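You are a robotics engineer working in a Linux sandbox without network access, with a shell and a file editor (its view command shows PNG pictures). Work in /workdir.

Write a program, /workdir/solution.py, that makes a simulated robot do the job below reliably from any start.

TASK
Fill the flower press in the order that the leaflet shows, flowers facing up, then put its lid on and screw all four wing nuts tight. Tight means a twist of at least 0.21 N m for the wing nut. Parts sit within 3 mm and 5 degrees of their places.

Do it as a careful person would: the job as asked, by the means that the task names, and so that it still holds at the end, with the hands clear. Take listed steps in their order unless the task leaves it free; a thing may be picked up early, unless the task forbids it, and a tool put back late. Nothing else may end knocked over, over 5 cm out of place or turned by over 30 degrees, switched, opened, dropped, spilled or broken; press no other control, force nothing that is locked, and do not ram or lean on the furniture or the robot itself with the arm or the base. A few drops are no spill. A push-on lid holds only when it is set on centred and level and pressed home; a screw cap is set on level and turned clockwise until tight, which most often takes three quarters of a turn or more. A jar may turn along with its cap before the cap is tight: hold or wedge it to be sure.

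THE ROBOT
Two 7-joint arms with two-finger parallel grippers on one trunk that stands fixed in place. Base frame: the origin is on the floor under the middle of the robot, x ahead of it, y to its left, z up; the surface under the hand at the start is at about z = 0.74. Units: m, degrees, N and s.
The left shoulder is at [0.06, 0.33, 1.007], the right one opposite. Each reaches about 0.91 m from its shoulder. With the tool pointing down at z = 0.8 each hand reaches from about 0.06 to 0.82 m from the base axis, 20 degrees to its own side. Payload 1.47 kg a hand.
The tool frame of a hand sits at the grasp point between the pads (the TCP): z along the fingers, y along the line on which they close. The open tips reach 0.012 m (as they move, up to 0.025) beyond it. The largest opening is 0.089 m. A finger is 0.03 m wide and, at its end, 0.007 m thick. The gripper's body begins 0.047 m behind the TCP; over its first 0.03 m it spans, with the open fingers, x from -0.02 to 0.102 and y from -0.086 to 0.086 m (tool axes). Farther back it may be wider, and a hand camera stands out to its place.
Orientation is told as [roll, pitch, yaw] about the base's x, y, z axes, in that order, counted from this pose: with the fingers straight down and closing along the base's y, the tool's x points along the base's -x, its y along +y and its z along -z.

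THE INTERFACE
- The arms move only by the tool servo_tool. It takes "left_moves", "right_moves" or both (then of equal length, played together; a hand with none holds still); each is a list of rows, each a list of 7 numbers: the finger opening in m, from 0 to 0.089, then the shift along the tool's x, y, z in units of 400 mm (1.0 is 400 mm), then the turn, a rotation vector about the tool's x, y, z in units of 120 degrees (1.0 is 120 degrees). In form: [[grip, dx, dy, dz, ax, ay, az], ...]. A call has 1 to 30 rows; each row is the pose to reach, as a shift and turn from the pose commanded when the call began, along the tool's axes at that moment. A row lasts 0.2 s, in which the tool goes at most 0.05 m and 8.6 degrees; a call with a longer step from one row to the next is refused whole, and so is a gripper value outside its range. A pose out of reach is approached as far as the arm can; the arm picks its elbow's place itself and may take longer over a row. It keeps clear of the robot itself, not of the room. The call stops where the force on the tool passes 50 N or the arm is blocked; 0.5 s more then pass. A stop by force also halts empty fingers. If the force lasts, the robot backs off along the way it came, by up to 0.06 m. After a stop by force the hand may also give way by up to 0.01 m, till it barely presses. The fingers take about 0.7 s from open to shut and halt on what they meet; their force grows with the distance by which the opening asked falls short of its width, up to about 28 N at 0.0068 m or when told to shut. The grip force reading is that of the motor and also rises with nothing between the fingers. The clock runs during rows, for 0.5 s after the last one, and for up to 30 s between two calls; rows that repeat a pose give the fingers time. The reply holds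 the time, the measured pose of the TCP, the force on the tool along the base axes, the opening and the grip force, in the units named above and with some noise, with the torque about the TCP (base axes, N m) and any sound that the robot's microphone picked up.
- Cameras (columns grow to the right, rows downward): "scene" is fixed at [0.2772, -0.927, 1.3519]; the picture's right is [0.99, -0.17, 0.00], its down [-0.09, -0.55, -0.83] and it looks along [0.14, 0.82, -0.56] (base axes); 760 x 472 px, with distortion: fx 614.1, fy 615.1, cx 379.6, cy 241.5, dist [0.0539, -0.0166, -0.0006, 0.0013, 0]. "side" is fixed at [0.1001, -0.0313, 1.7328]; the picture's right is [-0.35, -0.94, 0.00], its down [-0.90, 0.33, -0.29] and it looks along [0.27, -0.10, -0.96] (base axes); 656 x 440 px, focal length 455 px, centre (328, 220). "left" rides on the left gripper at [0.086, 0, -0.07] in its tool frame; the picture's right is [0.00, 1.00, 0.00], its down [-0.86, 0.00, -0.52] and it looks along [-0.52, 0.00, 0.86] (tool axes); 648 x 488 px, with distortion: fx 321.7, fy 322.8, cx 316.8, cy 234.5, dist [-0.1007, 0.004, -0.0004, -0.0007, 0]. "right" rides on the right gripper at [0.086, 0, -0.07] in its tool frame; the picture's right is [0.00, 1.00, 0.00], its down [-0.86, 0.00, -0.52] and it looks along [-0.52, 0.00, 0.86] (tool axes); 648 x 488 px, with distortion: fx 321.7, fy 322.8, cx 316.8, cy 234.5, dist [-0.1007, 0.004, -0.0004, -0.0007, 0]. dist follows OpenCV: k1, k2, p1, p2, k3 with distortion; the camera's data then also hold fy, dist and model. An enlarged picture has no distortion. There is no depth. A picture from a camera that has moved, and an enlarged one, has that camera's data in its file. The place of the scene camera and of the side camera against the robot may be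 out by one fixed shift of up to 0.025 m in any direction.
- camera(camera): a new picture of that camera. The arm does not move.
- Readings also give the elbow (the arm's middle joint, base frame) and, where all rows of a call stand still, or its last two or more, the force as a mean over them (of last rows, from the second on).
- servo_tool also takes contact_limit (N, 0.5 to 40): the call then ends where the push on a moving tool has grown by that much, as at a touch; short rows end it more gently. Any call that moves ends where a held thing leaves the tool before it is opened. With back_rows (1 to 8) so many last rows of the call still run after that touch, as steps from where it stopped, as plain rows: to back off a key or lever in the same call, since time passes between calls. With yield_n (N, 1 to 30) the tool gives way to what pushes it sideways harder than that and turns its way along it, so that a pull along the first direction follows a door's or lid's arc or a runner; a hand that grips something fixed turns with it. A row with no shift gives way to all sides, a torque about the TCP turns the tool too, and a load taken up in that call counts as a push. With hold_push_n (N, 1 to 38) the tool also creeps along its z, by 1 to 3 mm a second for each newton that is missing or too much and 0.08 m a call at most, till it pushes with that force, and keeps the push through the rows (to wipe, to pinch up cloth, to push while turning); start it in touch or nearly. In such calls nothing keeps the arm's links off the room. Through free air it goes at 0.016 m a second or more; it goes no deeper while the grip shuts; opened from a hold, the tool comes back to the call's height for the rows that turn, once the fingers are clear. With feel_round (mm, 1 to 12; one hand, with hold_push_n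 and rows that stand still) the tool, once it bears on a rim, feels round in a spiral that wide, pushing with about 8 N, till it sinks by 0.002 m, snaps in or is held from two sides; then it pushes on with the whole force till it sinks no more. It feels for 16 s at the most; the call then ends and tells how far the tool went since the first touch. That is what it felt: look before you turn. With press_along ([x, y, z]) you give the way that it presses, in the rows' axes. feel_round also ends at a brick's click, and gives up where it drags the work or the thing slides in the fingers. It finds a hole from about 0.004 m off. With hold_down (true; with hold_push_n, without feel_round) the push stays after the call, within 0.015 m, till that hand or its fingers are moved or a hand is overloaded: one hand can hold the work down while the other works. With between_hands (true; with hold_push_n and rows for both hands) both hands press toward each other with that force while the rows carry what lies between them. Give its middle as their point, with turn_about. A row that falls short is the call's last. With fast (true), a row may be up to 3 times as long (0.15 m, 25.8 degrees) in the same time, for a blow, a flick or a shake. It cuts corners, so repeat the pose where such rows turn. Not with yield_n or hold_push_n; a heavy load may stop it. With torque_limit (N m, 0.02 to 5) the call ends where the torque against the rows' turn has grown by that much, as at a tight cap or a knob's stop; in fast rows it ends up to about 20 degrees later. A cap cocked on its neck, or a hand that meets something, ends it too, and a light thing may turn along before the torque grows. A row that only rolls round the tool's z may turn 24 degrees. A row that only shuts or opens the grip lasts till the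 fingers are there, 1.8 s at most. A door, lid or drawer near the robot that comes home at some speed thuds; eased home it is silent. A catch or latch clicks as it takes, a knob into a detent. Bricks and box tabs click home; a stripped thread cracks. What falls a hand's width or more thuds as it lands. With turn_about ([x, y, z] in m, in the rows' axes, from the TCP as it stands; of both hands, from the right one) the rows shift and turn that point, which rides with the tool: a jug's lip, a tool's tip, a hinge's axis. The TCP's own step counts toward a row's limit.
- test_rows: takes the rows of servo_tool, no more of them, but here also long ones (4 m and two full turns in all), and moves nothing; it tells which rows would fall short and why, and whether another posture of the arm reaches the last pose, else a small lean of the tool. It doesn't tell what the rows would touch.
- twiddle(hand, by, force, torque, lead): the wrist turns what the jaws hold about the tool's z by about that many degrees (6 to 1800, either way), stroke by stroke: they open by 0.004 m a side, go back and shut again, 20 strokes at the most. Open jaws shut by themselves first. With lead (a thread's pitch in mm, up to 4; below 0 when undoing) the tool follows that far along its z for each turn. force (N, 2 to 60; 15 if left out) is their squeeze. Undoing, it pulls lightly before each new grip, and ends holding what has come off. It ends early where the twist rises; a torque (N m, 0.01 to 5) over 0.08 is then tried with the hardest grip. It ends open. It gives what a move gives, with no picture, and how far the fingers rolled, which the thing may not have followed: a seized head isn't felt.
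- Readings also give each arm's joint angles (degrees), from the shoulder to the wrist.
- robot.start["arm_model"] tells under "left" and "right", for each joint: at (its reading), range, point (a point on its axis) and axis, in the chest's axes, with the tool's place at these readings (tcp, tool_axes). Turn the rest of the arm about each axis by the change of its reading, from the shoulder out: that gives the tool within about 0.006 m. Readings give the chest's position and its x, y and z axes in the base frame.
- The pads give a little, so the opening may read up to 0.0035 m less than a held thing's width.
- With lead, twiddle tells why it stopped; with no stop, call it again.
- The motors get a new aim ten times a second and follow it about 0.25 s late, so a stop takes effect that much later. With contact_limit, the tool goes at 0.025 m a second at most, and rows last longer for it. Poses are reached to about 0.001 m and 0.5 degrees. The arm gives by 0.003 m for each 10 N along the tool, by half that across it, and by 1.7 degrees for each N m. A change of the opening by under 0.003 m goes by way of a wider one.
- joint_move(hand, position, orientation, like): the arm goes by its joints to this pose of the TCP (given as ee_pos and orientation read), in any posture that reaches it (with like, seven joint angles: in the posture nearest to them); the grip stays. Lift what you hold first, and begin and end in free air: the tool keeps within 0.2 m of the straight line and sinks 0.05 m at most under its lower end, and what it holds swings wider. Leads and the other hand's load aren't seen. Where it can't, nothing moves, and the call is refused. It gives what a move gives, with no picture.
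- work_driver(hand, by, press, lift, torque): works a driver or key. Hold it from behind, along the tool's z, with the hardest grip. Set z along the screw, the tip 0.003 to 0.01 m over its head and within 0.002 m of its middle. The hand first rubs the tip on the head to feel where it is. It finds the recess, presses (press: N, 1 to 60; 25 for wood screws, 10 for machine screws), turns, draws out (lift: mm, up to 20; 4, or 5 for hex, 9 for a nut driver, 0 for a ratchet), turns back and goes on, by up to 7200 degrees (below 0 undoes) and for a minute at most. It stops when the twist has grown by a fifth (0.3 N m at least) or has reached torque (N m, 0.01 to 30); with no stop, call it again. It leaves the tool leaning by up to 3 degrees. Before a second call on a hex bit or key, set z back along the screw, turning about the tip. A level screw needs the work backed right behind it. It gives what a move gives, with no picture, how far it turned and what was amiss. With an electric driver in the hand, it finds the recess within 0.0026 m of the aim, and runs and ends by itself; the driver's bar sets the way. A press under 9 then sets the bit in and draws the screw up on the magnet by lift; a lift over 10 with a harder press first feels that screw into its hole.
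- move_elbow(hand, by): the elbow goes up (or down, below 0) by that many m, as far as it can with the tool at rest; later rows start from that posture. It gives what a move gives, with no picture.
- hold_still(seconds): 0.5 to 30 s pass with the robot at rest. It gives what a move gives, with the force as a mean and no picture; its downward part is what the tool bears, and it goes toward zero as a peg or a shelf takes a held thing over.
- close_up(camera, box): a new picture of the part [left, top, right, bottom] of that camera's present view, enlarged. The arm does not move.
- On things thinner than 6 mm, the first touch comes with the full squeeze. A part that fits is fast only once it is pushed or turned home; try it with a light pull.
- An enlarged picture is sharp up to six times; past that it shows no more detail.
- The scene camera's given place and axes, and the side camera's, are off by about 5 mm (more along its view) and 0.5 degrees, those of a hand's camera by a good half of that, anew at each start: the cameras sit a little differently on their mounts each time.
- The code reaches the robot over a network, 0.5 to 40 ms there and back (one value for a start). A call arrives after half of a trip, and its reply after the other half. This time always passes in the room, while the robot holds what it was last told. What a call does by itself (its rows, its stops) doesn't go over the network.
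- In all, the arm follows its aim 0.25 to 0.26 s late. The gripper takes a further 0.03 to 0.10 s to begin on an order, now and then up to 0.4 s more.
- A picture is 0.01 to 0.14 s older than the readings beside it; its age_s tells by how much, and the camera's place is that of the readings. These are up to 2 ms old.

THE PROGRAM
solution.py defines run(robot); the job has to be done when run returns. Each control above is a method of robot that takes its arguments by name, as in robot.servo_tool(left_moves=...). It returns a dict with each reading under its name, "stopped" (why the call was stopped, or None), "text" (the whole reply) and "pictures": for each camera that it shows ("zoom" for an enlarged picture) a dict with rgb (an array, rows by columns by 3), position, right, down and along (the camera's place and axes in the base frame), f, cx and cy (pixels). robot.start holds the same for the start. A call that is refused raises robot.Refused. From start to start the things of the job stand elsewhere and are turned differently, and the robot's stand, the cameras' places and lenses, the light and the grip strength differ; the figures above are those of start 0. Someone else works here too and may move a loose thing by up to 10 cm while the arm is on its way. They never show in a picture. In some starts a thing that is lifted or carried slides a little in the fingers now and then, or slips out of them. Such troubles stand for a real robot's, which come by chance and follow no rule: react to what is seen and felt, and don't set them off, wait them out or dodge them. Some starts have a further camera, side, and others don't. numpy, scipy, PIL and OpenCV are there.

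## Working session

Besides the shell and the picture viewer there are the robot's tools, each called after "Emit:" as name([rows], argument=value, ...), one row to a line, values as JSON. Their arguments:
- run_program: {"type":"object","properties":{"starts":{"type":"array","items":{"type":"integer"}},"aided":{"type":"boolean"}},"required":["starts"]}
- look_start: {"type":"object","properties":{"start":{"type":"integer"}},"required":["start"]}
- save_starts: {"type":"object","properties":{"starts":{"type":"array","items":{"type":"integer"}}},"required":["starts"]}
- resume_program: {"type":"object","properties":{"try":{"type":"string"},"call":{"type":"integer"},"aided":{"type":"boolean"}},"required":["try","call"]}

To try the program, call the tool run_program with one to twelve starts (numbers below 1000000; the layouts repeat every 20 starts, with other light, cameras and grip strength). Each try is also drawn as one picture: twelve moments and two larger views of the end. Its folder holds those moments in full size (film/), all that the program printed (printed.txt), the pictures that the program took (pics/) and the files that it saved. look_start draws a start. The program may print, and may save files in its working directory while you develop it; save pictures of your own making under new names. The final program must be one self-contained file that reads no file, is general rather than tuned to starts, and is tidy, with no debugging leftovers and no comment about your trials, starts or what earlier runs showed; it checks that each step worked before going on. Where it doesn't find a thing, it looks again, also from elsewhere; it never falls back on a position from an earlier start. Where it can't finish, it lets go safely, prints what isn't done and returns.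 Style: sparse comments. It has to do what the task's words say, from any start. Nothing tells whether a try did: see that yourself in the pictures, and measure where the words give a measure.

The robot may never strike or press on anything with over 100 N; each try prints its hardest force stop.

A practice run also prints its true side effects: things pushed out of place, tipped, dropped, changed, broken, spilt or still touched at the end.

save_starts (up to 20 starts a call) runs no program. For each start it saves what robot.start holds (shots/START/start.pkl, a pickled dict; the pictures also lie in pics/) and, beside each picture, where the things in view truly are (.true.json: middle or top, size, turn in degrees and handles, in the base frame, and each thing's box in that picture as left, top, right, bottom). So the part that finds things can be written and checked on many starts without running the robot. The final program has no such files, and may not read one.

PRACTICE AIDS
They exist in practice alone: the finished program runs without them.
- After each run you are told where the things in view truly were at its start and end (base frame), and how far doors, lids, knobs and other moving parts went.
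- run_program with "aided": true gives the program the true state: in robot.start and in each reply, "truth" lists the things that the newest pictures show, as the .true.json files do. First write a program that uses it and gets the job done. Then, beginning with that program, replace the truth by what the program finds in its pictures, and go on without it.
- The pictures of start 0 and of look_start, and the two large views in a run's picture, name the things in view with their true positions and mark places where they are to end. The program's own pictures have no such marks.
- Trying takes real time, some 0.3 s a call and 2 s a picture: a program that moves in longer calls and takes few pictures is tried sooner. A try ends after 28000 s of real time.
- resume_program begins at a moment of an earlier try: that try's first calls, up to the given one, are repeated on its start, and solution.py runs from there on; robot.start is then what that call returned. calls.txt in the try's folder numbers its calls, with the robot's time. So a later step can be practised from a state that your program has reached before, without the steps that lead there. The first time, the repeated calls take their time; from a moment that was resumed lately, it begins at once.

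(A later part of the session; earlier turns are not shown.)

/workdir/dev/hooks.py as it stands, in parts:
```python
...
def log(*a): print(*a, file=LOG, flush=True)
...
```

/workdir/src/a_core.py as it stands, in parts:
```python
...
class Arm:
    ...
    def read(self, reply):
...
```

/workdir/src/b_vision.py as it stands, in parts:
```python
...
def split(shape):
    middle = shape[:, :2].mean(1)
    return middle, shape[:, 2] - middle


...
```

Emit:
run_program(starts=[160,162,164,166,167,171,173,178], aided=true)

```text
start 160: the program ran to its end; ended at 1044 s after 520 calls; force stops 0; side effects: none; picture: runs/029_start160/film.png
truly, at the start (base frame, m): corrugated card middle [0.36, 0.14, 0.808], turned -90.0 degrees; pansy blotter middle [0.514, -0.36, 0.808], turned -90.0 degrees; corrugated card middle [0.435, 0.14, 0.808], turned -90.0 degrees; fern blotter middle [0.439, -0.5, 0.808], turned -90.0 degrees; corrugated card middle [0.51, 0.14, 0.808], turned -90.0 degrees; marigold blotter middle [0.364, -0.375, 0.808], turned -90.0 degrees; flower press lid middle [0.5, -0.017, 0.76], turned -90.0 degrees; wing nut middle [0.484, -0.317, 0.756], turned 111.0 degrees; wing nut middle [0.605, -0.035, 0.756], turned -135.0 degrees; wing nut middle [0.356, 0.052, 0.756], turned -106.0 degrees; wing nut middle [0.419, -0.291, 0.756], turned 136.0 degrees; flower press base middle [0.48, -0.185, 0.768], turned -90.0 degrees; flower press drawing board middle [0.47, -0.185, 0.75], turned -90.0 degrees; flower press leaflet middle [0.771, -0.114, 0.873], turned -92.0 degrees
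truly, at the end (base frame, m): corrugated card middle [0.479, -0.186, 0.768], turned -90.0 degrees; pansy blotter middle [0.479, -0.186, 0.761], turned -90.0 degrees; corrugated card middle [0.48, -0.186, 0.763], turned -90.0 degrees; fern blotter middle [0.479, -0.186, 0.766], turned -90.0 degrees; corrugated card middle [0.479, -0.187, 0.758], turned -94.0 degrees; marigold blotter middle [0.479, -0.186, 0.77], turned -91.0 degrees; flower press lid middle [0.479, -0.187, 0.784], turned -90.0 degrees; wing nut middle [0.484, -0.317, 0.756], turned 111.0 degrees; wing nut middle [0.532, -0.133, 0.794], turned -102.0 degrees; wing nut middle [0.426, -0.239, 0.794], turned -112.0 degrees; wing nut middle [0.532, -0.239, 0.794], turned 66.0 degrees; flower press base middle [0.479, -0.186, 0.768], turned -90.0 degrees; flower press drawing board middle [0.47, -0.185, 0.75], turned -90.0 degrees; flower press leaflet middle [0.771, -0.114, 0.873], turned -92.0 degrees

start 162: the program ran to its end; ended at 1626 s after 708 calls; force stops 0; side effects: none; picture: runs/029_start162/film.png
truly, at the start (base frame, m): corrugated card middle [0.41, 0.19, 0.808], turned -90.0 degrees; pansy blotter middle [0.564, -0.31, 0.808], turned -90.0 degrees; corrugated card middle [0.485, 0.19, 0.808], turned -90.0 degrees; fern blotter middle [0.489, -0.45, 0.808], turned -90.0 degrees; corrugated card middle [0.56, 0.19, 0.808], turned -90.0 degrees; marigold blotter middle [0.414, -0.325, 0.808], turned -90.0 degrees; flower press lid middle [0.55, 0.033, 0.76], turned -90.0 degrees; wing nut middle [0.414, 0.097, 0.756], turned 58.0 degrees; wing nut middle [0.346, -0.251, 0.748], turned 122.0 degrees; wing nut middle [0.352, -0.329, 0.748], turned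 -77.0 degrees; wing nut middle [0.652, -0.286, 0.756], turned -81.0 degrees; flower press base middle [0.53, -0.135, 0.768], turned -90.0 degrees; flower press drawing board middle [0.52, -0.135, 0.75], turned -90.0 degrees
truly, at the end (base frame, m): corrugated card middle [0.53, -0.136, 0.768], turned -86.0 degrees; pansy blotter middle [0.531, -0.136, 0.761], turned -91.0 degrees; corrugated card middle [0.53, -0.136, 0.763], turned -91.0 degrees; fern blotter middle [0.53, -0.136, 0.766], turned -91.0 degrees; corrugated card middle [0.532, -0.136, 0.758], turned -90.0 degrees; marigold blotter middle [0.53, -0.137, 0.77], turned -89.0 degrees; flower press lid middle [0.531, -0.137, 0.784], turned -90.0 degrees; wing nut middle [0.413, 0.097, 0.756], turned 58.0 degrees; wing nut middle [0.477, -0.189, 0.794], turned 74.0 degrees; wing nut middle [0.583, -0.189, 0.794], turned -109.0 degrees; wing nut middle [0.583, -0.083, 0.794], turned -99.0 degrees; flower press base middle [0.53, -0.136, 0.768], turned -90.0 degrees; flower press drawing board middle [0.519, -0.135, 0.75], turned -90.0 degrees; flower press leaflet middle [0.822, -0.192, 0.873], turned -90.0 degrees

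start 164: the program ran to its end; ended at 1381 s after 638 calls; force stops 0; side effects: none; picture: runs/029_start164/film.png
truly, at the start (base frame, m): corrugated card middle [0.46, 0.19, 0.808], turned -90.0 degrees; pansy blotter middle [0.615, -0.31, 0.808], turned -90.0 degrees; corrugated card middle [0.535, 0.19, 0.808], turned -90.0 degrees; fern blotter middle [0.54, -0.45, 0.808], turned -90.0 degrees; corrugated card middle [0.61, 0.19, 0.808], turned -90.0 degrees; marigold blotter middle [0.465, -0.325, 0.808], turned -90.0 degrees; flower press lid middle [0.485, 0.029, 0.76], turned 82.0 degrees; wing nut middle [0.699, 0.143, 0.756], turned -58.0 degrees; wing nut middle [0.713, -0.199, 0.756], turned 38.0 degrees; wing nut middle [0.595, 0.024, 0.756], turned -87.0 degrees; wing nut middle [0.425, -0.428, 0.756], turned 157.0 degrees; flower press base middle [0.58, -0.135, 0.768], turned -90.0 degrees; flower press drawing board middle [0.57, -0.135, 0.75], turned -90.0 degrees
truly, at the end (base frame, m): corrugated card middle [0.582, -0.137, 0.768], turned -91.0 degrees; pansy blotter middle [0.581, -0.137, 0.761], turned -90.0 degrees; corrugated card middle [0.581, -0.138, 0.763], turned -90.0 degrees; fern blotter middle [0.58, -0.137, 0.766], turned -95.0 degrees; corrugated card middle [0.58, -0.137, 0.758], turned -90.0 degrees; marigold blotter middle [0.581, -0.137, 0.77], turned -92.0 degrees; flower press lid middle [0.582, -0.137, 0.784], turned -90.0 degrees; wing nut middle [0.699, 0.143, 0.756], turned -58.0 degrees; wing nut middle [0.634, -0.083, 0.794], turned 79.0 degrees; wing nut middle [0.528, -0.189, 0.794], turned 72.0 degrees; wing nut middle [0.634, -0.189, 0.794], turned 69.0 degrees; flower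 press base middle [0.581, -0.136, 0.768], turned -90.0 degrees; flower press drawing board middle [0.57, -0.135, 0.75], turned -90.0 degrees; flower press leaflet middle [0.856, -0.055, 0.873], turned -86.0 degrees

start 166: the program ran to its end; ended at 1119 s after 563 calls; force stops 0; side effects: none; picture: runs/029_start166/film.png
truly, at the start (base frame, m): corrugated card middle [0.41, 0.14, 0.808], turned -90.0 degrees; pansy blotter middle [0.565, -0.36, 0.808], turned -90.0 degrees; corrugated card middle [0.485, 0.14, 0.808], turned -90.0 degrees; fern blotter middle [0.49, -0.5, 0.808], turned -90.0 degrees; corrugated card middle [0.56, 0.14, 0.808], turned -90.0 degrees; marigold blotter middle [0.415, -0.375, 0.808], turned -90.0 degrees; flower press lid middle [0.459, -0.02, 0.76], turned 20.0 degrees; wing nut middle [0.6, 0.074, 0.756], turned 10.0 degrees; wing nut middle [0.624, -0.16, 0.756], turned -77.0 degrees; wing nut middle [0.359, -0.407, 0.749], turned 164.0 degrees; wing nut middle [0.557, -0.464, 0.756], turned 58.0 degrees; flower press base middle [0.53, -0.185, 0.768], turned -90.0 degrees; flower press drawing board middle [0.52, -0.185, 0.75], turned -90.0 degrees
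truly, at the end (base frame, m): corrugated card middle [0.525, -0.186, 0.768], turned -91.0 degrees; pansy blotter middle [0.525, -0.186, 0.761], turned -92.0 degrees; corrugated card middle [0.526, -0.186, 0.763], turned -92.0 degrees; fern blotter middle [0.525, -0.186, 0.766], turned -93.0 degrees; corrugated card middle [0.526, -0.187, 0.758], turned -88.0 degrees; marigold blotter middle [0.525, -0.185, 0.77], turned -92.0 degrees; flower press lid middle [0.526, -0.186, 0.784], turned -90.0 degrees; wing nut middle [0.581, -0.133, 0.794], turned 76.0 degrees; wing nut middle [0.474, -0.238, 0.794], turned -113.0 degrees; wing nut middle [0.448, -0.058, 0.754], turned 16.0 degrees; wing nut middle [0.58, -0.239, 0.794], turned 65.0 degrees; flower press base middle [0.527, -0.186, 0.768], turned -90.0 degrees; flower press drawing board middle [0.518, -0.185, 0.75], turned -90.0 degrees; flower press leaflet middle [0.814, -0.262, 0.873], turned -93.0 degrees

start 167: the program ran to its end; ended at 1610 s after 784 calls; force stops 0; side effects: none; picture: runs/029_start167/film.png
truly, at the start (base frame, m): corrugated card middle [0.36, 0.29, 0.808], turned -90.0 degrees; pansy blotter middle [0.514, -0.21, 0.808], turned -90.0 degrees; corrugated card middle [0.435, 0.29, 0.808], turned -90.0 degrees; fern blotter middle [0.439, -0.35, 0.808], turned -90.0 degrees; corrugated card middle [0.51, 0.29, 0.808], turned -90.0 degrees; marigold blotter middle [0.364, -0.225, 0.808], turned -90.0 degrees; flower press lid middle [0.5, 0.133, 0.76], turned -90.0 degrees; wing nut middle [0.573, -0.067, 0.756], turned -81.0 degrees; wing nut middle [0.359, 0.153, 0.756], turned 71.0 degrees; wing nut middle [0.393, 0.09, 0.756], turned -135.0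 degrees; wing nut middle [0.306, 0.215, 0.746], turned 96.0 degrees; flower press base middle [0.48, -0.035, 0.768], turned -90.0 degrees; flower press drawing board middle [0.47, -0.035, 0.75], turned -90.0 degrees; flower press leaflet middle [0.787, -0.02, 0.873], turned -84.0 degrees
truly, at the end (base frame, m): corrugated card middle [0.482, -0.036, 0.768], turned -89.0 degrees; pansy blotter middle [0.481, -0.034, 0.761], turned -87.0 degrees; corrugated card middle [0.483, -0.036, 0.763], turned -90.0 degrees; fern blotter middle [0.482, -0.035, 0.766], turned -93.0 degrees; corrugated card middle [0.482, -0.037, 0.758], turned -89.0 degrees; marigold blotter middle [0.482, -0.034, 0.77], turned -89.0 degrees; flower press lid middle [0.481, -0.035, 0.784], turned 90.0 degrees; wing nut middle [0.534, 0.017, 0.794], turned 92.0 degrees; wing nut middle [0.534, -0.089, 0.794], turned 82.0 degrees; wing nut middle [0.428, -0.089, 0.794], turned 88.0 degrees; wing nut middle [0.306, 0.215, 0.746], turned 96.0 degrees; flower press base middle [0.481, -0.036, 0.768], turned -90.0 degrees; flower press drawing board middle [0.47, -0.035, 0.75], turned -90.0 degrees; flower press leaflet middle [0.787, -0.02, 0.873], turned -84.0 degrees

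start 171: the program ran to its end; ended at 1114 s after 485 calls; force stops 0; side effects: none; picture: runs/029_start171/film.png
truly, at the start (base frame, m): corrugated card middle [0.51, 0.19, 0.808], turned -90.0 degrees; pansy blotter middle [0.664, -0.31, 0.808], turned -90.0 degrees; corrugated card middle [0.585, 0.19, 0.808], turned -90.0 degrees; fern blotter middle [0.589, -0.45, 0.808], turned -90.0 degrees; corrugated card middle [0.66, 0.19, 0.808], turned -90.0 degrees; marigold blotter middle [0.514, -0.325, 0.808], turned -90.0 degrees; flower press lid middle [0.65, 0.033, 0.76], turned -90.0 degrees; wing nut middle [0.53, -0.048, 0.756], turned -41.0 degrees; wing nut middle [0.576, -0.339, 0.756], turned -35.0 degrees; wing nut middle [0.448, -0.231, 0.748], turned -139.0 degrees; wing nut middle [0.477, 0.118, 0.756], turned -103.0 degrees; flower press base middle [0.63, -0.135, 0.768], turned -90.0 degrees; flower press drawing board middle [0.62, -0.135, 0.75], turned -90.0 degrees
truly, at the end (base frame, m): corrugated card middle [0.631, -0.133, 0.763], turned -92.0 degrees; pansy blotter middle [0.629, -0.135, 0.761], turned 94.0 degrees; corrugated card middle [0.63, -0.132, 0.768], turned 89.0 degrees; fern blotter middle [0.63, -0.133, 0.766], turned -91.0 degrees; corrugated card middle [0.629, -0.136, 0.758], turned -92.0 degrees; marigold blotter middle [0.628, -0.135, 0.771], turned -94.0 degrees; flower press lid middle [0.634, -0.066, 0.795], turned 154.0 degrees; wing nut middle [0.53, -0.048, 0.756], turned -41.0 degrees; wing nut middle [0.576, -0.339, 0.756], turned -35.0 degrees; wing nut middle [0.448, -0.231, 0.748], turned -139.0 degrees; wing nut middle [0.477, 0.118, 0.756], turned -103.0 degrees;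 flower press base middle [0.63, -0.134, 0.768], turned -90.0 degrees; flower press drawing board middle [0.62, -0.135, 0.75], turned -90.0 degrees; flower press leaflet middle [0.906, -0.246, 0.873], turned -95.0 degrees
EXC (*self.high_way(goal, height), **options)
    ~~~~~~~~~^^^^^^^^^^^^^^^^^^^^^^^^^^^^^^^^^^^^^^^^^
  File "solution.py", line 229, in move
    raise Trouble(f"the {self.name} arm did not get through: {self.stopped or 'out of reach'}")
<run_path>.Trouble: the left arm did not get through: out of reach

start 173: the program ran to its end; ended at 1367 s after 697 calls; force stops 0; side effects: none; picture: runs/029_start173/film.png
truly, at the start (base frame, m): corrugated card middle [0.46, 0.24, 0.808], turned -90.0 degrees; pansy blotter middle [0.614, -0.26, 0.808], turned -90.0 degrees; corrugated card middle [0.535, 0.24, 0.808], turned -90.0 degrees; fern blotter middle [0.539, -0.4, 0.808], turned -90.0 degrees; corrugated card middle [0.61, 0.24, 0.808], turned -90.0 degrees; marigold blotter middle [0.464, -0.275, 0.808], turned -90.0 degrees; flower press lid middle [0.6, 0.083, 0.76], turned -90.0 degrees; wing nut middle [0.705, 0.047, 0.756], turned -5.0 degrees; wing nut middle [0.486, -0.108, 0.756], turned -145.0 degrees; wing nut middle [0.579, -0.281, 0.756], turned 151.0 degrees; wing nut middle [0.411, -0.267, 0.748], turned -118.0 degrees; flower press base middle [0.58, -0.085, 0.768], turned -90.0 degrees; flower press drawing board middle [0.57, -0.085, 0.75], turned -90.0 degrees; flower press leaflet middle [0.852, -0.144, 0.873], turned -94.0 degrees
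truly, at the end (base frame, m): corrugated card middle [0.58, -0.082, 0.768], turned -89.0 degrees; pansy blotter middle [0.58, -0.084, 0.761], turned -86.0 degrees; corrugated card middle [0.579, -0.082, 0.763], turned -89.0 degrees; fern blotter middle [0.579, -0.083, 0.766], turned -89.0 degrees; corrugated card middle [0.579, -0.083, 0.758], turned -89.0 degrees; marigold blotter middle [0.58, -0.082, 0.77], turned -90.0 degrees; flower press lid middle [0.58, -0.083, 0.784], turned 90.0 degrees; wing nut middle [0.699, 0.051, 0.758], turned 8.0 degrees; wing nut middle [0.633, -0.031, 0.794], turned 83.0 degrees; wing nut middle [0.527, -0.137, 0.794], turned 77.0 degrees; wing nut middle [0.633, -0.137, 0.794], turned 74.0 degrees; flower press base middle [0.58, -0.084, 0.768], turned -90.0 degrees; flower press drawing board middle [0.569, -0.085, 0.75], turned -90.0 degrees; flower press leaflet middle [0.852, -0.144, 0.873], turned -94.0 degrees

start 178: the program ran to its end; ended at 1257 s after 612 calls; force stops 0; side effects: none; picture: runs/029_start178/film.png
truly, at the start (base frame, m): corrugated card middle [0.46, 0.14, 0.808], turned -90.0 degrees; pansy blotter middle [0.614, -0.36, 0.808], turned -90.0 degrees; corrugated card middle [0.535, 0.14, 0.808], turned -90.0 degrees; fern blotter middle [0.539, -0.5, 0.808], turned -90.0 degrees; corrugated card middle [0.61, 0.14, 0.808], turned -90.0 degrees; marigold blotter middle [0.464, -0.375, 0.808], turned -90.0 degrees; flower press lid middle [0.6, -0.017, 0.76], turned -90.0 degrees; wing nut middle [0.394, -0.307, 0.748], turned 57.0 degrees; wing nut middle [0.425, -0.238, 0.756], turned -177.0 degrees; wing nut middle [0.447, -0.466, 0.756], turned 155.0 degrees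; wing nut middle [0.447, -0.072, 0.756], turned -116.0 degrees; flower press base middle [0.58, -0.185, 0.768], turned -90.0 degrees; flower press drawing board middle [0.57, -0.185, 0.75], turned -90.0 degrees
truly, at the end (base frame, m): corrugated card middle [0.581, -0.186, 0.768], turned -92.0 degrees; pansy blotter middle [0.582, -0.187, 0.761], turned -92.0 degrees; corrugated card middle [0.584, -0.186, 0.763], turned -92.0 degrees; fern blotter middle [0.582, -0.188, 0.766], turned -93.0 degrees; corrugated card middle [0.582, -0.187, 0.758], turned -92.0 degrees; marigold blotter middle [0.581, -0.186, 0.77], turned -87.0 degrees; flower press lid middle [0.582, -0.185, 0.784], turned -90.0 degrees; wing nut middle [0.635, -0.239, 0.794], turned 64.0 degrees; wing nut middle [0.635, -0.133, 0.794], turned 74.0 degrees; wing nut middle [0.529, -0.239, 0.794], turned -114.0 degrees; wing nut middle [0.55, -0.065, 0.756], turned -98.0 degrees; flower press base middle [0.582, -0.186, 0.768], turned -90.0 degrees; flower press drawing board middle [0.571, -0.185, 0.75], turned -90.0 degrees; flower press leaflet middle [0.853, -0.143, 0.873], turned -87.0 degrees
```

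```bash
cd /workdir && for s in 160 162 164 166 167 171 173 178; do echo "== $s"; python3 - <<E
import re
L=open('runs/029_start$s/log.txt').read().split('\n')
def short(l):
    b=float(re.search(r'\] (\S+) ',l)[1]); t=sorted(re.findall(r'(\w+) (-?\d+),(-?\d+),(-?\d+) y(-?\d+) t(\d+)',l),key=lambda v:int(v[3]))
    return ' '.join('%s,%s/%d'%(x,y,(int(w)-b+45)%90-45) for n,x,y,z,w,_ in t if n not in('nut','lid'))
for k,l in enumerate(L):
    if ' drag (' in l:
        before=[x for x in L[:k] if x.startswith('   TRUTH [')][-1]; after=next((x for x in L[k:] if x.startswith('   TRUTH [')),None)
        print('  ',re.search(r'drag \(P\((\S+?),(\S+?),\S+\|\S+,(\S+?)\)',l).groups(),short(before),'=>',short(after) if after else '')
E
done
```

```text
== 160
   ('-0.1', '-0.9', '-5.8') 0,-1/-6 => 0,-1/-5
   ('-0.5', '-1.0', '-4.9') 0,-1/-5 => 0,-1/-4
== 162
   ('-1.0', '-0.4', '6.2') 2,0/0 0,0/-1 -1,1/-1 -2,1/-2 -1,0/6 => 2,0/0 0,0/-1 -1,1/-1 -2,1/-2 -1,0/6
   ('-1.2', '-0.3', '6.0') 2,0/0 0,0/-1 -1,1/-1 -2,1/-2 -1,0/6 => 2,0/0 0,0/-1 -1,1/-1 -2,1/-2 -1,0/6
   ('-1.1', '-0.4', '5.8') 2,0/0 0,0/-1 -1,1/-1 -2,1/-2 -1,0/6 => 2,0/0 0,0/-1 -1,1/-2 -2,1/-2 -1,0/6
   ('-0.4', '-0.4', '5.7') 2,0/0 0,0/-1 -1,1/-2 -2,1/-2 -1,0/6 => 2,0/0 0,0/-1 -1,1/-2 -2,1/-2 -1,0/5
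   ('-0.7', '-0.8', '5.7') 2,0/0 0,0/-1 -1,1/-2 -2,1/-2 -1,0/5 => 2,0/0 0,0/-2 -1,1/-2 -1,1/-2 -1,0/5
   ('-0.8', '-0.7', '5.5') 2,0/0 0,0/-2 -1,1/-2 -1,1/-2 -1,0/5 => 2,-1/0 0,-1/-2 -1,0/-2 -1,1/-2 -1,-1/5
   ('-1.0', '-0.6', '5.3') 2,-1/0 0,-1/-2 -1,0/-2 -1,1/-2 -1,-1/5 => 2,0/0 0,-1/-2 -1,0/-2 -1,1/-2 -2,-1/5
   ('-1.3', '-0.5', '5.1') 2,0/0 0,-1/-2 -1,0/-2 -1,1/-2 -2,-1/5 => 2,0/0 0,-1/-2 -1,0/-2 -1,1/-2 -2,-1/5
   ('-1.2', '-0.6', '5.0') 2,0/0 0,-1/-2 -1,0/-2 -1,1/-2 -2,-1/5 => 2,0/-1 0,0/-2 -1,1/-2 -1,1/-2 -1,0/4
   ('-0.6', '-0.1', '4.9') 2,0/-1 0,0/-2 -1,1/-2 -1,1/-2 -1,0/4 => 2,0/-1 0,0/-2 -1,1/-2 -1,1/-2 -1,-1/4
   ('-1.0', '-0.5', '4.7') 2,0/-1 0,0/-2 -1,1/-2 -1,1/-2 -1,-1/4 => 2,0/-1 0,0/-2 -1,1/-2 -1,1/-2 -1,0/4
   ('-0.3', '0.2', '4.6') 2,0/-1 0,0/-2 -1,1/-2 -1,1/-2 -1,0/4 => 2,0/-1 0,0/-2 -1,1/-2 -1,1/-2 -1,0/4
   ('-1.0', '-0.3', '4.4') 2,0/-1 0,0/-2 -1,1/-2 -1,1/-2 -1,0/4 => 2,0/-1 0,0/-2 -1,1/-2 -1,1/-2 -1,0/3
== 164
   ('-0.3', '-0.3', '-6.8') -1,0/0 -1,-1/0 0,-2/0 -1,0/-7 => -1,0/0 -1,-1/0 0,-2/0 -1,0/-6
   ('-0.5', '-0.4', '-6.6') -1,0/0 -1,-1/0 0,-2/0 -1,0/-6 => -1,0/0 -1,-1/1 0,-2/0 -1,0/-6
   ('-1.1', '-0.4', '-6.1') -1,0/0 -1,-1/1 0,-2/0 -1,0/-6 => -1,0/0 -1,-1/1 0,-2/0 -1,0/-6
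   ('-1.1', '-0.5', '-6.0') -1,0/0 -1,-1/1 0,-2/0 -1,0/-6 => -1,0/0 -1,-1/1 0,-2/0 -1,0/-5
   ('-1.1', '-0.5', '-5.8') -1,0/0 -1,-1/1 0,-2/0 -1,0/-5 => -1,0/0 -1,-1/1 0,-2/1 -1,0/-5
   ('-1.4', '-0.2', '-5.5') -1,0/0 -1,-1/1 0,-2/1 -1,0/-5 => -1,0/0 -1,-1/1 0,-2/1 -1,0/-5
   ('-1.5', '-0.1', '-5.2') -1,0/0 -1,-1/1 0,-2/1 -1,0/-5 => -1,0/0 0,-1/1 0,-2/1 -1,-1/-4
   ('-1.2', '-0.5', '-5.0') -1,0/0 0,-1/1 0,-2/1 -1,-1/-4 => -1,0/0 0,-1/0 0,-2/0 -1,0/-5
   ('-1.3', '-0.3', '-4.8') -1,0/0 0,-1/0 0,-2/0 -1,0/-5 => -1,0/0 0,-1/0 0,-2/0 -1,-1/-5
   ('-0.9', '-0.7', '-4.6') -1,0/0 0,-1/0 0,-2/0 -1,-1/-5 => -1,0/0 0,-1/0 0,-2/0 -1,-1/-5
== 166
   ('-0.6', '-0.6', '6.1') -1,0/6 => 0,0/5
   ('-0.1', '-0.4', '4.9') 0,0/5 => -1,-1/4
== 167
   ('0.1', '0.6', '-5.6') 0,-1/0 0,2/1 -1,-1/-1 0,1/-5 => 0,-1/0 0,2/2 0,-1/-1 0,0/-5
   ('0.4', '-0.7', '-5.5') 0,-1/0 0,2/2 0,-1/-1 0,0/-5 => 0,-1/0 0,2/2 -1,-1/-1 -1,-1/-5
   ('-0.6', '-1.0', '-5.1') 0,-1/0 0,2/2 -1,-1/-1 -1,-1/-5 => 0,-2/0 0,1/2 0,-2/-1 -1,-1/-5
   ('-0.7', '-0.9', '-5.1') 0,-2/0 0,1/2 0,-2/-1 -1,-1/-5 => 1,-2/1 0,1/2 0,-2/-1 0,0/-5
   ('-0.2', '0.5', '-4.9') 1,-2/1 0,1/2 0,-2/-1 0,0/-5 => 0,-2/1 0,1/2 0,-2/-1 -1,0/-4
   ('-0.7', '0.3', '-4.7') 0,-2/1 0,1/2 0,-2/-1 -1,0/-4 => 1,-2/1 0,1/2 0,-2/0 -1,-1/-4
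   ('-0.9', '-0.9', '-4.5') 1,-2/1 0,1/2 0,-2/0 -1,-1/-4 => 1,-2/1 0,1/2 0,-2/0 -1,-1/-4
== 171
   ('1.2', '-0.1', '5.2') 0,-2/-1 1,0/5 => 0,-2/-1 1,0/5
   ('0.3', '-0.3', '4.9') 0,-2/-1 1,0/5 => 0,-2/-1 -1,0/5
   ('-0.9', '-1.1', '4.9') 0,-2/-1 -1,0/5 => 0,-2/-2 0,-1/4
   ('0.4', '1.4', '-4.9') -1,-2/-2 -1,-1/4 0,1/-2 0,1/-1 0,2/-1 0,1/-5 => -1,-2/-2 -1,-1/4 0,1/-2 0,1/-1 0,2/-1 -2,0/-5
   ('-1.0', '0.0', '-4.6') -1,-2/-2 -1,-1/4 0,1/-2 0,1/-1 0,2/-1 -2,0/-5 => -1,-2/-2 -1,-1/4 1,1/-2 0,1/-1 0,2/-1 -2,-1/-4
== 173
== 178
   ('-0.2', '0.2', '5.1') 0,-1/-1 -1,0/-1 2,1/-1 -1,0/0 0,-1/-1 0,1/5 => 1,-2/-1 0,-1/-1 2,-1/-1 -1,-1/-1 0,-2/-1 1,-1/5
   ('0.6', '-0.1', '4.9') 1,-2/-1 0,-1/-1 2,-1/-1 -1,-1/-1 0,-2/-1 1,-1/5 => 1,-2/-1 0,-1/-1 2,-1/-1 -1,-1/-1 0,-2/-1 0,-1/5
   ('-0.2', '-0.5', '4.8') 1,-2/-1 0,-1/-1 2,-1/-1 -1,-1/-1 0,-2/-1 0,-1/5 => 1,-2/-1 -1,-1/-1 2,0/-1 -1,-1/-1 0,-2/-1 0,-1/5
   ('-0.5', '-0.9', '4.6') 1,-2/-1 -1,-1/-1 2,0/-1 -1,-1/-1 0,-2/-1 0,-1/5 => 1,-2/-1 -1,-1/-1 2,0/-1 -1,-1/-1 0,-2/-1 0,-2/4
   ('-0.6', '-1.2', '4.3') 1,-2/-1 -1,-1/-1 2,0/-1 -1,-1/-1 0,-2/-1 0,-2/4 => 1,-2/-1 -1,-1/-1 2,0/-1 -1,-1/-1 0,-2/-1 0,-2/4
   ('-0.6', '-1.3', '4.1') 1,-2/-1 -1,-1/-1 2,0/-1 -1,-1/-1 0,-2/-1 0,-2/4 => 1,-2/-1 -1,-1/-1 2,0/-1 -2,-1/-1 0,-2/-1 0,-2/4
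```

```bash
cd /workdir && for s in 160 162 164 166 167 171 173 178; do echo "== $s"; sed -n '/DROP lid/,/ add_lid ()/p' runs/029_start$s/log.txt | grep -E "DROP lid|TROUBLE in (take_lid|lower_lid|find_lid|add_lid the lid does not lie)|find_lid|LID truth|add_lid \(|out of reach, app" | grep -v "own drop" | sed 's/ q \[.*//; s/hand out of reach, approached as far as the arm can//' | cut -c1-130 | head -12; done
```

```text
== 160
DROP lid f 0.46 P(493.1,-72.3,826.6|0.0,0.0,-0.3)
  #254 t546 find_lid () -> P(14.7,115.6,20.0|-18.4,-0.0,-0.8)
   LID truth lid 15,118,24 y-91 t18
#270 t583 add_lid () -> None
== 162
DROP lid f 0.31 P(545.4,3.5,826.5|0.0,-0.0,-0.1)
  #458 t1136 find_lid () -> P(15.2,139.1,3.2|-2.2,-0.0,0.3)
   LID truth lid 17,139,6 y-90 t2
#485 t1192 add_lid () -> None
== 164
DROP lid f 0.42 P(514.1,-22.7,826.6|0.0,0.0,118.0)
  #362 t861 find_lid () -> P(-66.2,112.8,20.4|-19.2,11.9,116.1)
   LID truth lid -67,114,24 y28 t19
#376 t898 add_lid () -> None
== 166
DROP lid f 0.51 P(488.6,-93.6,826.0|-0.0,-0.1,60.3)
  #282 t598 find_lid () -> P(-38.1,94.2,23.9|-11.3,19.7,59.5)
   LID truth lid -36,95,27 y-30 t22
#297 t634 add_lid () -> None
== 167
DROP lid f 0.52 P(492.3,54.4,826.7|0.0,-0.1,100.8)
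  #423 t959 find_lid () -> P(13.5,94.7,22.9|-18.1,15.2,97.6)
   LID truth lid 12,97,25 y-171 t21
#460 t1029 add_lid () -> None
== 171
DROP lid f 0.69 P(633.8,-77.3,826.2|4.7,5.6,59.8)
  #425 t995  ['left : row 6 (row 6: joint 7 at its end (1 is at the shoulder); short by 0.025 m and 7.0 degrees)']
TROUBLE in find_lid the left arm did not get through: out of reach
TROUBLE in take_lid the left arm did not get through: out of reach
  #427 t998  ['left : row 1 (row 1: joint 7 at its end (1 is at the shoulder); short by 0.003 m and 0.0 degrees)']
  #429 t1001  ['left : row 1 (row 1: joint 7 at its end (1 is at the shoulder); short by 0.039 m and 0.0 degrees)']
  #431 t1005  ['left : row 8 (row 8: joint 6, 7 at its end (1 is at the shoulder); short by 0.036 m and 2.0 degrees)']
  #446 t1034  ['left : row 6 (row 6: joint 7 at its end (1 is at the shoulder); short by 0.025 m and 7.0 degrees)']
TROUBLE in find_lid the left arm did not get through: out of reach
TROUBLE in take_lid the left arm did not get through: out of reach
  #448 t1039  ['left : row 9 (row 9: joint 6, 7 at its end (1 is at the shoulder); short by 0.036 m and 2.0 degrees)']
  #465 t1073  ['left : row 5 (row 5: joint 7 at its end (1 is at the shoulder); short by 0.003 m and 1.0 degrees)']
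== 173
DROP lid f 0.58 P(588.5,-6.6,826.5|0.1,0.3,88.0)
  #334 t704 find_lid () -> P(63.9,85.0,28.3|-22.7,16.5,99.3)
   LID truth lid 64,87,32 y-169 t25
#360 t756 add_lid () -> None
== 178
DROP lid f 0.43 P(593.5,-71.1,826.3|0.0,0.2,0.1)
  #329 t738 find_lid () -> P(10.9,116.2,20.1|-18.0,-0.1,0.3)
   LID truth lid 12,117,22 y-90 t18
#346 t777 add_lid () -> None
```

```bash
cd /workdir && for s in 160 162 164 166 167 173 178; do echo "== $s"; sed -n '/DROP nut/,$p' runs/029_start$s/log.txt | grep -E "DROP nut|MODE|TROUBLE in (pick_nut|nut_plan|see_nut|put_nut|start_nut|rub|survey|seat_nut a nut does not take|take_nut no further)|pick_nut \(|rub \(|seat_nut \(|out of reach, app|fly" | sed -E 's/ q \[.*//; s/hand out of reach, approached as far as the arm can//; s/.*pick_nut \((\w+) P\S+ (\S+) .*/pick-\1-\2/; s/.*seat_nut \(.*/SEATED\n/; s/.*rub \((\w+) .*/rub-\1/; s/DROP nut.*/DROP/; s/ *MODE (\w*) tilt (.*)/[\1 \2]/; s/ *fly.*//; s/TROUBLE in (\w+) (the \w+ (hand|arm) )?(.{0,38}).*/!\1:\4/' | tr '\n' ' ' | sed 's/SEATED/SEATED\n/g; s/  */ /g' | cut -c1-600; done
```

```text
== 160
DROP [hub 0] pick-right-0.011 SEATED
 [ 0] pick-right-0.011 DROP #355 t740 ['right : row 2 (row 2: joint 1 at its end (1 is at the shoulder); short by 0.031 m and 0.0 degrees)'] #357 t743 ['right : row 1 (row 1: joint 1 at its end (1 is at the shoulder); short by 0.03 m and 0.0 degrees)'] #359 t746 ['right : row 1 (row 1: joint 1 at its end (1 is at the shoulder); short by 0.026 m and 0.0 degrees)'] #361 t748 ['right : row 1 (row 1: joint 1 at its end (1 is at the shoulder); short by 0.031 m and 0.0 degrees)'] #363 t751 ['right : row 1 (row 1: joint 1 at its end (1 is at the shoulder); short by 0.021 m and 0.0 degrees)'] #365 t75
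 [ 0] pick-right-0.011 DROP [hub 0] pick-right-0.011 SEATED
 
== 162
DROP [hub 0] pick-right-0.011 SEATED
 [ 0] pick-right-0.011 DROP #569 t1347 ['right : row 5 (row 5: joint 6, 7 at its end (1 is at the shoulder); short by 0.012 m and 1.0 degrees)'] [rub 0] rub-right !nut_plan:a nut lies where no hand can take it [ 122] pick-right-0.015 [ 122] pick-right-0.038 [ 0] pick-right-0.011 SEATED
 [ 0] pick-right-0.011 DROP [hub 0] pick-right-0.011 SEATED
 
== 164
DROP [hub 122] pick-right-0.015 [ 119] pick-right-0.038 [ 0] pick-right-0.011 SEATED
 [ 0] pick-right-0.011 DROP [rub 122] rub-right !nut_plan:a nut lies where no hand can take it [ 97] pick-right-0.015 [ 122] pick-right-0.038 [ 122] pick-right-0.038 [ 0] pick-right-0.011 SEATED
 [ 0] pick-right-0.011 DROP [hub 0] pick-right-0.011 SEATED
 
== 166
DROP [hub 92] pick-right-0.015 [ 87] !pick_nut:does not hold what it should [ 0] pick-right-0.011 SEATED
 [ 0] pick-right-0.011 DROP [rub 0] rub-right !nut_plan:a nut lies where no hand can take it [ 120] pick-right-0.038 [ 122] pick-right-0.038 [ 0] pick-right-0.011 SEATED
 [ 0] pick-right-0.011 DROP [hub 0] pick-right-0.011 SEATED
 
== 167
DROP [hub 0] pick-right-0.011 SEATED
 [ 0] pick-right-0.011 DROP [rub 0] rub-right !nut_plan:a nut lies where no hand can take it [ 121] pick-right-0.038 [ 121] pick-right-0.038 [ 0] pick-right-0.011 SEATED
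 [ 0] pick-right-0.011 DROP [hub 121] pick-right-0.015 [ 120] pick-right-0.038 [ 120] pick-right-0.038 [ 0] pick-right-0.011 SEATED
 
== 173
DROP [hub 121] pick-right-0.015 [ 121] pick-right-0.038 [ 0] pick-right-0.011 !start_nut:did not get through: stopped in row 21 [ 0] pick-right-0.011 SEATED
 [ 0] pick-right-0.011 DROP [rub 0] rub-right !nut_plan:a nut lies where no hand can take it [ 121] pick-right-0.038 [ 122] pick-right-0.038 [ 0] pick-right-0.011 SEATED
 [ 48] !pick_nut:does not hold what it should [ 0] pick-right-0.011 DROP [hub 0] pick-right-0.011 SEATED
 
== 178
DROP #378 t827 ['right : row 7 (row 7: joint 6, 7 at its end (1 is at the shoulder); short by 0.037 m and 2.0 degrees)'] [hub 122] pick-right-0.015 [ 121] pick-right-0.038 [ 0] pick-right-0.011 SEATED
 [ 0] pick-right-0.011 DROP [rub 121] rub-right !nut_plan:a nut lies where no hand can take it [ 121] pick-right-0.038 [ 122] pick-right-0.038 #529 t1105 ['right : row 4 (row 4: joint 1 at its end (1 is at the shoulder); short by 0.017 m and 0.0 degrees)'] #531 t1108 ['right : row 2 (row 2: joint 1 at its end (1 is at the shoulder); short by 0.027 m and 1.0 degrees)'] !see_nut:did not get through: out of reach [ 0] pick-right-0.011 SEATED
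 [ 0] pick-right-0.011 DROP [hub 0] pick-right-0.011 SEATED
 
```

```bash
cd /workdir && sed -n '/DROP lid/,$p' runs/029_start171/log.txt | sed 's/hand out of reach, approached as far as the arm can//; s/(1 is at the shoulder)//; s/the .* arm did not get through//' | grep -v "TROUBLE in \(take_lid\|add_lid\)\|^  File\|^    [ a-z~^]" | cut -c1-170 | head -32; echo; sed -n '/DROP nut/,$p' runs/029_start160/log.txt | sed -n '/#355/,+22p' | sed 's/hand out of reach, approached as far as the arm can//; s/(1 is at the shoulder)//; s/the .* arm did not get through//' | cut -c1-170;  grep -B4 -A8 "#529" runs/029_start178/log.txt | sed 's/hand out of reach, approached as far as the arm can//; s/(1 is at the shoulder)//; s/the .* arm did not get through//' | cut -c1-170
```

```text
DROP lid f 0.69 P(633.8,-77.3,826.2|4.7,5.6,59.8)
TROUBLE in lower_lid own drop q [-28 -18   0 119   0  79 -58] [21 36  5 80 -6 65 57]
#412 t970 let_go () -> None
  #414 t973 overhead (right) -> view
 #414 t973 lid_is_on () -> False
   TRUTH [0.63, -0.134, 0.768] -90.0 card 1,1,6 y-92 t180 | pans -1,-1,4 y94 t0 | card 0,2,11 y89 t180 | fern 0,1,9 y-91 t0 | card -1,-2,1 y-92 t0 | mari -2,-1,14 y-94 t0
  #425 t995  ['left : row 6 (row 6: joint 7 at its end ; short by 0.025 m and 7.0 degrees)']
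TROUBLE in find_lid : out of reach q [  32   65   71   40   93  -86 -176] [-25 -18  -2 119  -1  79 -57]
#426 t997 let_go () -> None
  #427 t998  ['left : row 1 (row 1: joint 7 at its end ; short by 0.003 m and 0.0 degrees)']
  #429 t1001  ['left : row 1 (row 1: joint 7 at its end ; short by 0.039 m and 0.0 degrees)']
TROUBLE in overhead : out of reach q [  32   64   71   41   93  -86 -176] [-25 -18  -2 119  -1  79 -57]
TROUBLE in lid_is_on : out of reach q [  32   64   71   41   93  -86 -176] [-25 -18  -2 119  -1  79 -57]
#430 t1003 let_go () -> None
  #431 t1005  ['left : row 8 (row 8: joint 6, 7 at its end ; short by 0.036 m and 2.0 degrees)']
  #435 t1014 overhead (right) -> view
 #435 t1014 lid_is_on () -> False
   TRUTH [0.63, -0.134, 0.768] -90.0 card 1,1,6 y-92 t180 | pans -1,-1,4 y94 t0 | card 0,2,11 y89 t180 | fern 0,1,9 y-91 t0 | card -1,-2,1 y-92 t0 | mari -2,-1,14 y-94 t0
  #446 t1034  ['left : row 6 (row 6: joint 7 at its end ; short by 0.025 m and 7.0 degrees)']
TROUBLE in find_lid : out of reach q [  32   64   70   40   94  -86 -176] [-25 -18  -2 119  -1  79 -57]
#447 t1036 let_go () -> None
  #448 t1039  ['left : row 9 (row 9: joint 6, 7 at its end ; short by 0.036 m and 2.0 degrees)']
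  #452 t1048 overhead (right) -> view
 #452 t1048 lid_is_on () -> False
   TRUTH [0.63, -0.134, 0.768] -90.0 card 1,1,6 y-92 t180 | pans -1,-1,4 y94 t0 | card 0,2,11 y89 t180 | fern 0,1,9 y-91 t0 | card -1,-2,1 y-92 t0 | mari -2,-1,14 y-94 t0
  #465 t1073  ['left : row 5 (row 5: joint 7 at its end ; short by 0.003 m and 1.0 degrees)']
TROUBLE in find_lid : out of reach q [  32   60   61   43  103  -82 -176] [-25 -18  -2 119  -1  79 -57]
#466 t1075 let_go () -> None
  #467 t1078  ['left : row 9 (row 9: joint 6, 7 at its end ; short by 0.03 m and 2.0 degrees)']
  #472 t1090 overhead (right) -> view
 #472 t1090 lid_is_on () -> False
   TRUTH [0.63, -0.134, 0.768] -90.0 card 1,1,6 y-92 t180 | pans -1,-1,4 y94 t0 | card 0,2,11 y89 t180 | fern 0,1,9 y-91 t0 | card -1,-2,1 y-92 t0 | mari -2,-1,14 y-94 t0

  #355 t740  ['right : row 2 (row 2: joint 1 at its end ; short by 0.031 m and 0.0 degrees)']
  #357 t743  ['right : row 1 (row 1: joint 1 at its end ; short by 0.03 m and 0.0 degrees)']
TROUBLE in overhead : out of reach q [-26 -18  -2 119  -1  79 -58] [ 176   19 -155  155  -56   -7  151]
TROUBLE in see_bolts : out of reach q [-26 -18  -2 119  -1  79 -58] [ 176   19 -155  155  -56   -7  151]
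TROUBLE in seat_nut : out of reach q [-26 -18  -2 119  -1  79 -58] [ 176   19 -155  155  -56   -7  151]
#358 t745 let_go () -> None
  #359 t746  ['right : row 1 (row 1: joint 1 at its end ; short by 0.026 m and 0.0 degrees)']
  #361 t748  ['right : row 1 (row 1: joint 1 at its end ; short by 0.031 m and 0.0 degrees)']
TROUBLE in overhead : out of reach q [-26 -18  -2 119  -1  79 -58] [ 176   20 -152  157  -40   -7  139]
TROUBLE in see_bolts : out of reach q [-26 -18  -2 119  -1  79 -58] [ 176   20 -152  157  -40   -7  139]
TROUBLE in seat_nut : out of reach q [-26 -18  -2 119  -1  79 -58] [ 176   20 -152  157  -40   -7  139]
#362 t751 let_go () -> None
  #363 t751  ['right : row 1 (row 1: joint 1 at its end ; short by 0.021 m and 0.0 degrees)']
  #365 t754  ['right : row 1 (row 1: joint 1 at its end ; short by 0.028 m and 0.0 degrees)']
TROUBLE in overhead : out of reach q [-26 -18  -2 119  -1  79 -58] [ 176   21 -152  157  -40   -7  139]
TROUBLE in see_bolts : out of reach q [-26 -18  -2 119  -1  79 -58] [ 176   21 -152  157  -40   -7  139]
TROUBLE in seat_nut : out of reach q [-26 -18  -2 119  -1  79 -58] [ 176   21 -152  157  -40   -7  139]
#366 t756 let_go () -> None
  #367 t757  ['right : row 1 (row 1: joint 1 at its end ; short by 0.016 m and 0.0 degrees)']
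  #369 t760  ['right : row 1 (row 1: joint 1 at its end ; short by 0.026 m and 0.0 degrees)']
TROUBLE in overhead : out of reach q [-26 -18  -2 119  -1  79 -58] [ 176   21 -152  157  -40   -6  139]
TROUBLE in see_bolts : out of reach q [-26 -18  -2 119  -1  79 -58] [ 176   21 -152  157  -40   -6  139]
TROUBLE in seat_nut : out of reach q [-26 -18  -2 119  -1  79 -58] [ 176   21 -152  157  -40   -6  139]
REFUSED joint_move it found no way there; nothing moved
     fly right t1095 [ 110   23 -146  119   13   81  -70] err 0.5
  #526 t1101 stopped in row 12 (right hand): the force on the tool change 
  #528 t1103 put_nut (right P(-0.3,0.0,27.2|-85.8,-85.8,56.9) P(551.2,-65.2,755.0|25.6,-31.8,-95.6) 0.038) -> None
  #529 t1105  ['right : row 4 (row 4: joint 1 at its end ; short by 0.017 m and 0.0 degrees)']
  #531 t1108  ['right : row 2 (row 2: joint 1 at its end ; short by 0.027 m and 1.0 degrees)']
TROUBLE in see_nut : out of reach q [-24 -18  -3 119  -1  79 -57] [175 -66 -98  43 -41 121  59]
TROUBLE in take_nut : out of reach q [-24 -18  -3 119  -1  79 -57] [175 -66 -98  43 -41 121  59]
TROUBLE in seat_nut : out of reach q [-24 -18  -3 119  -1  79 -57] [175 -66 -98  43 -41 121  59]
#532 t1110 let_go () -> None
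     fly right t1115 [-27 -18  -1 119   0  80 -58] err 0.9
  #536 t1118 overhead (right) -> view
 #536 t1118 see_bolts () -> None
```

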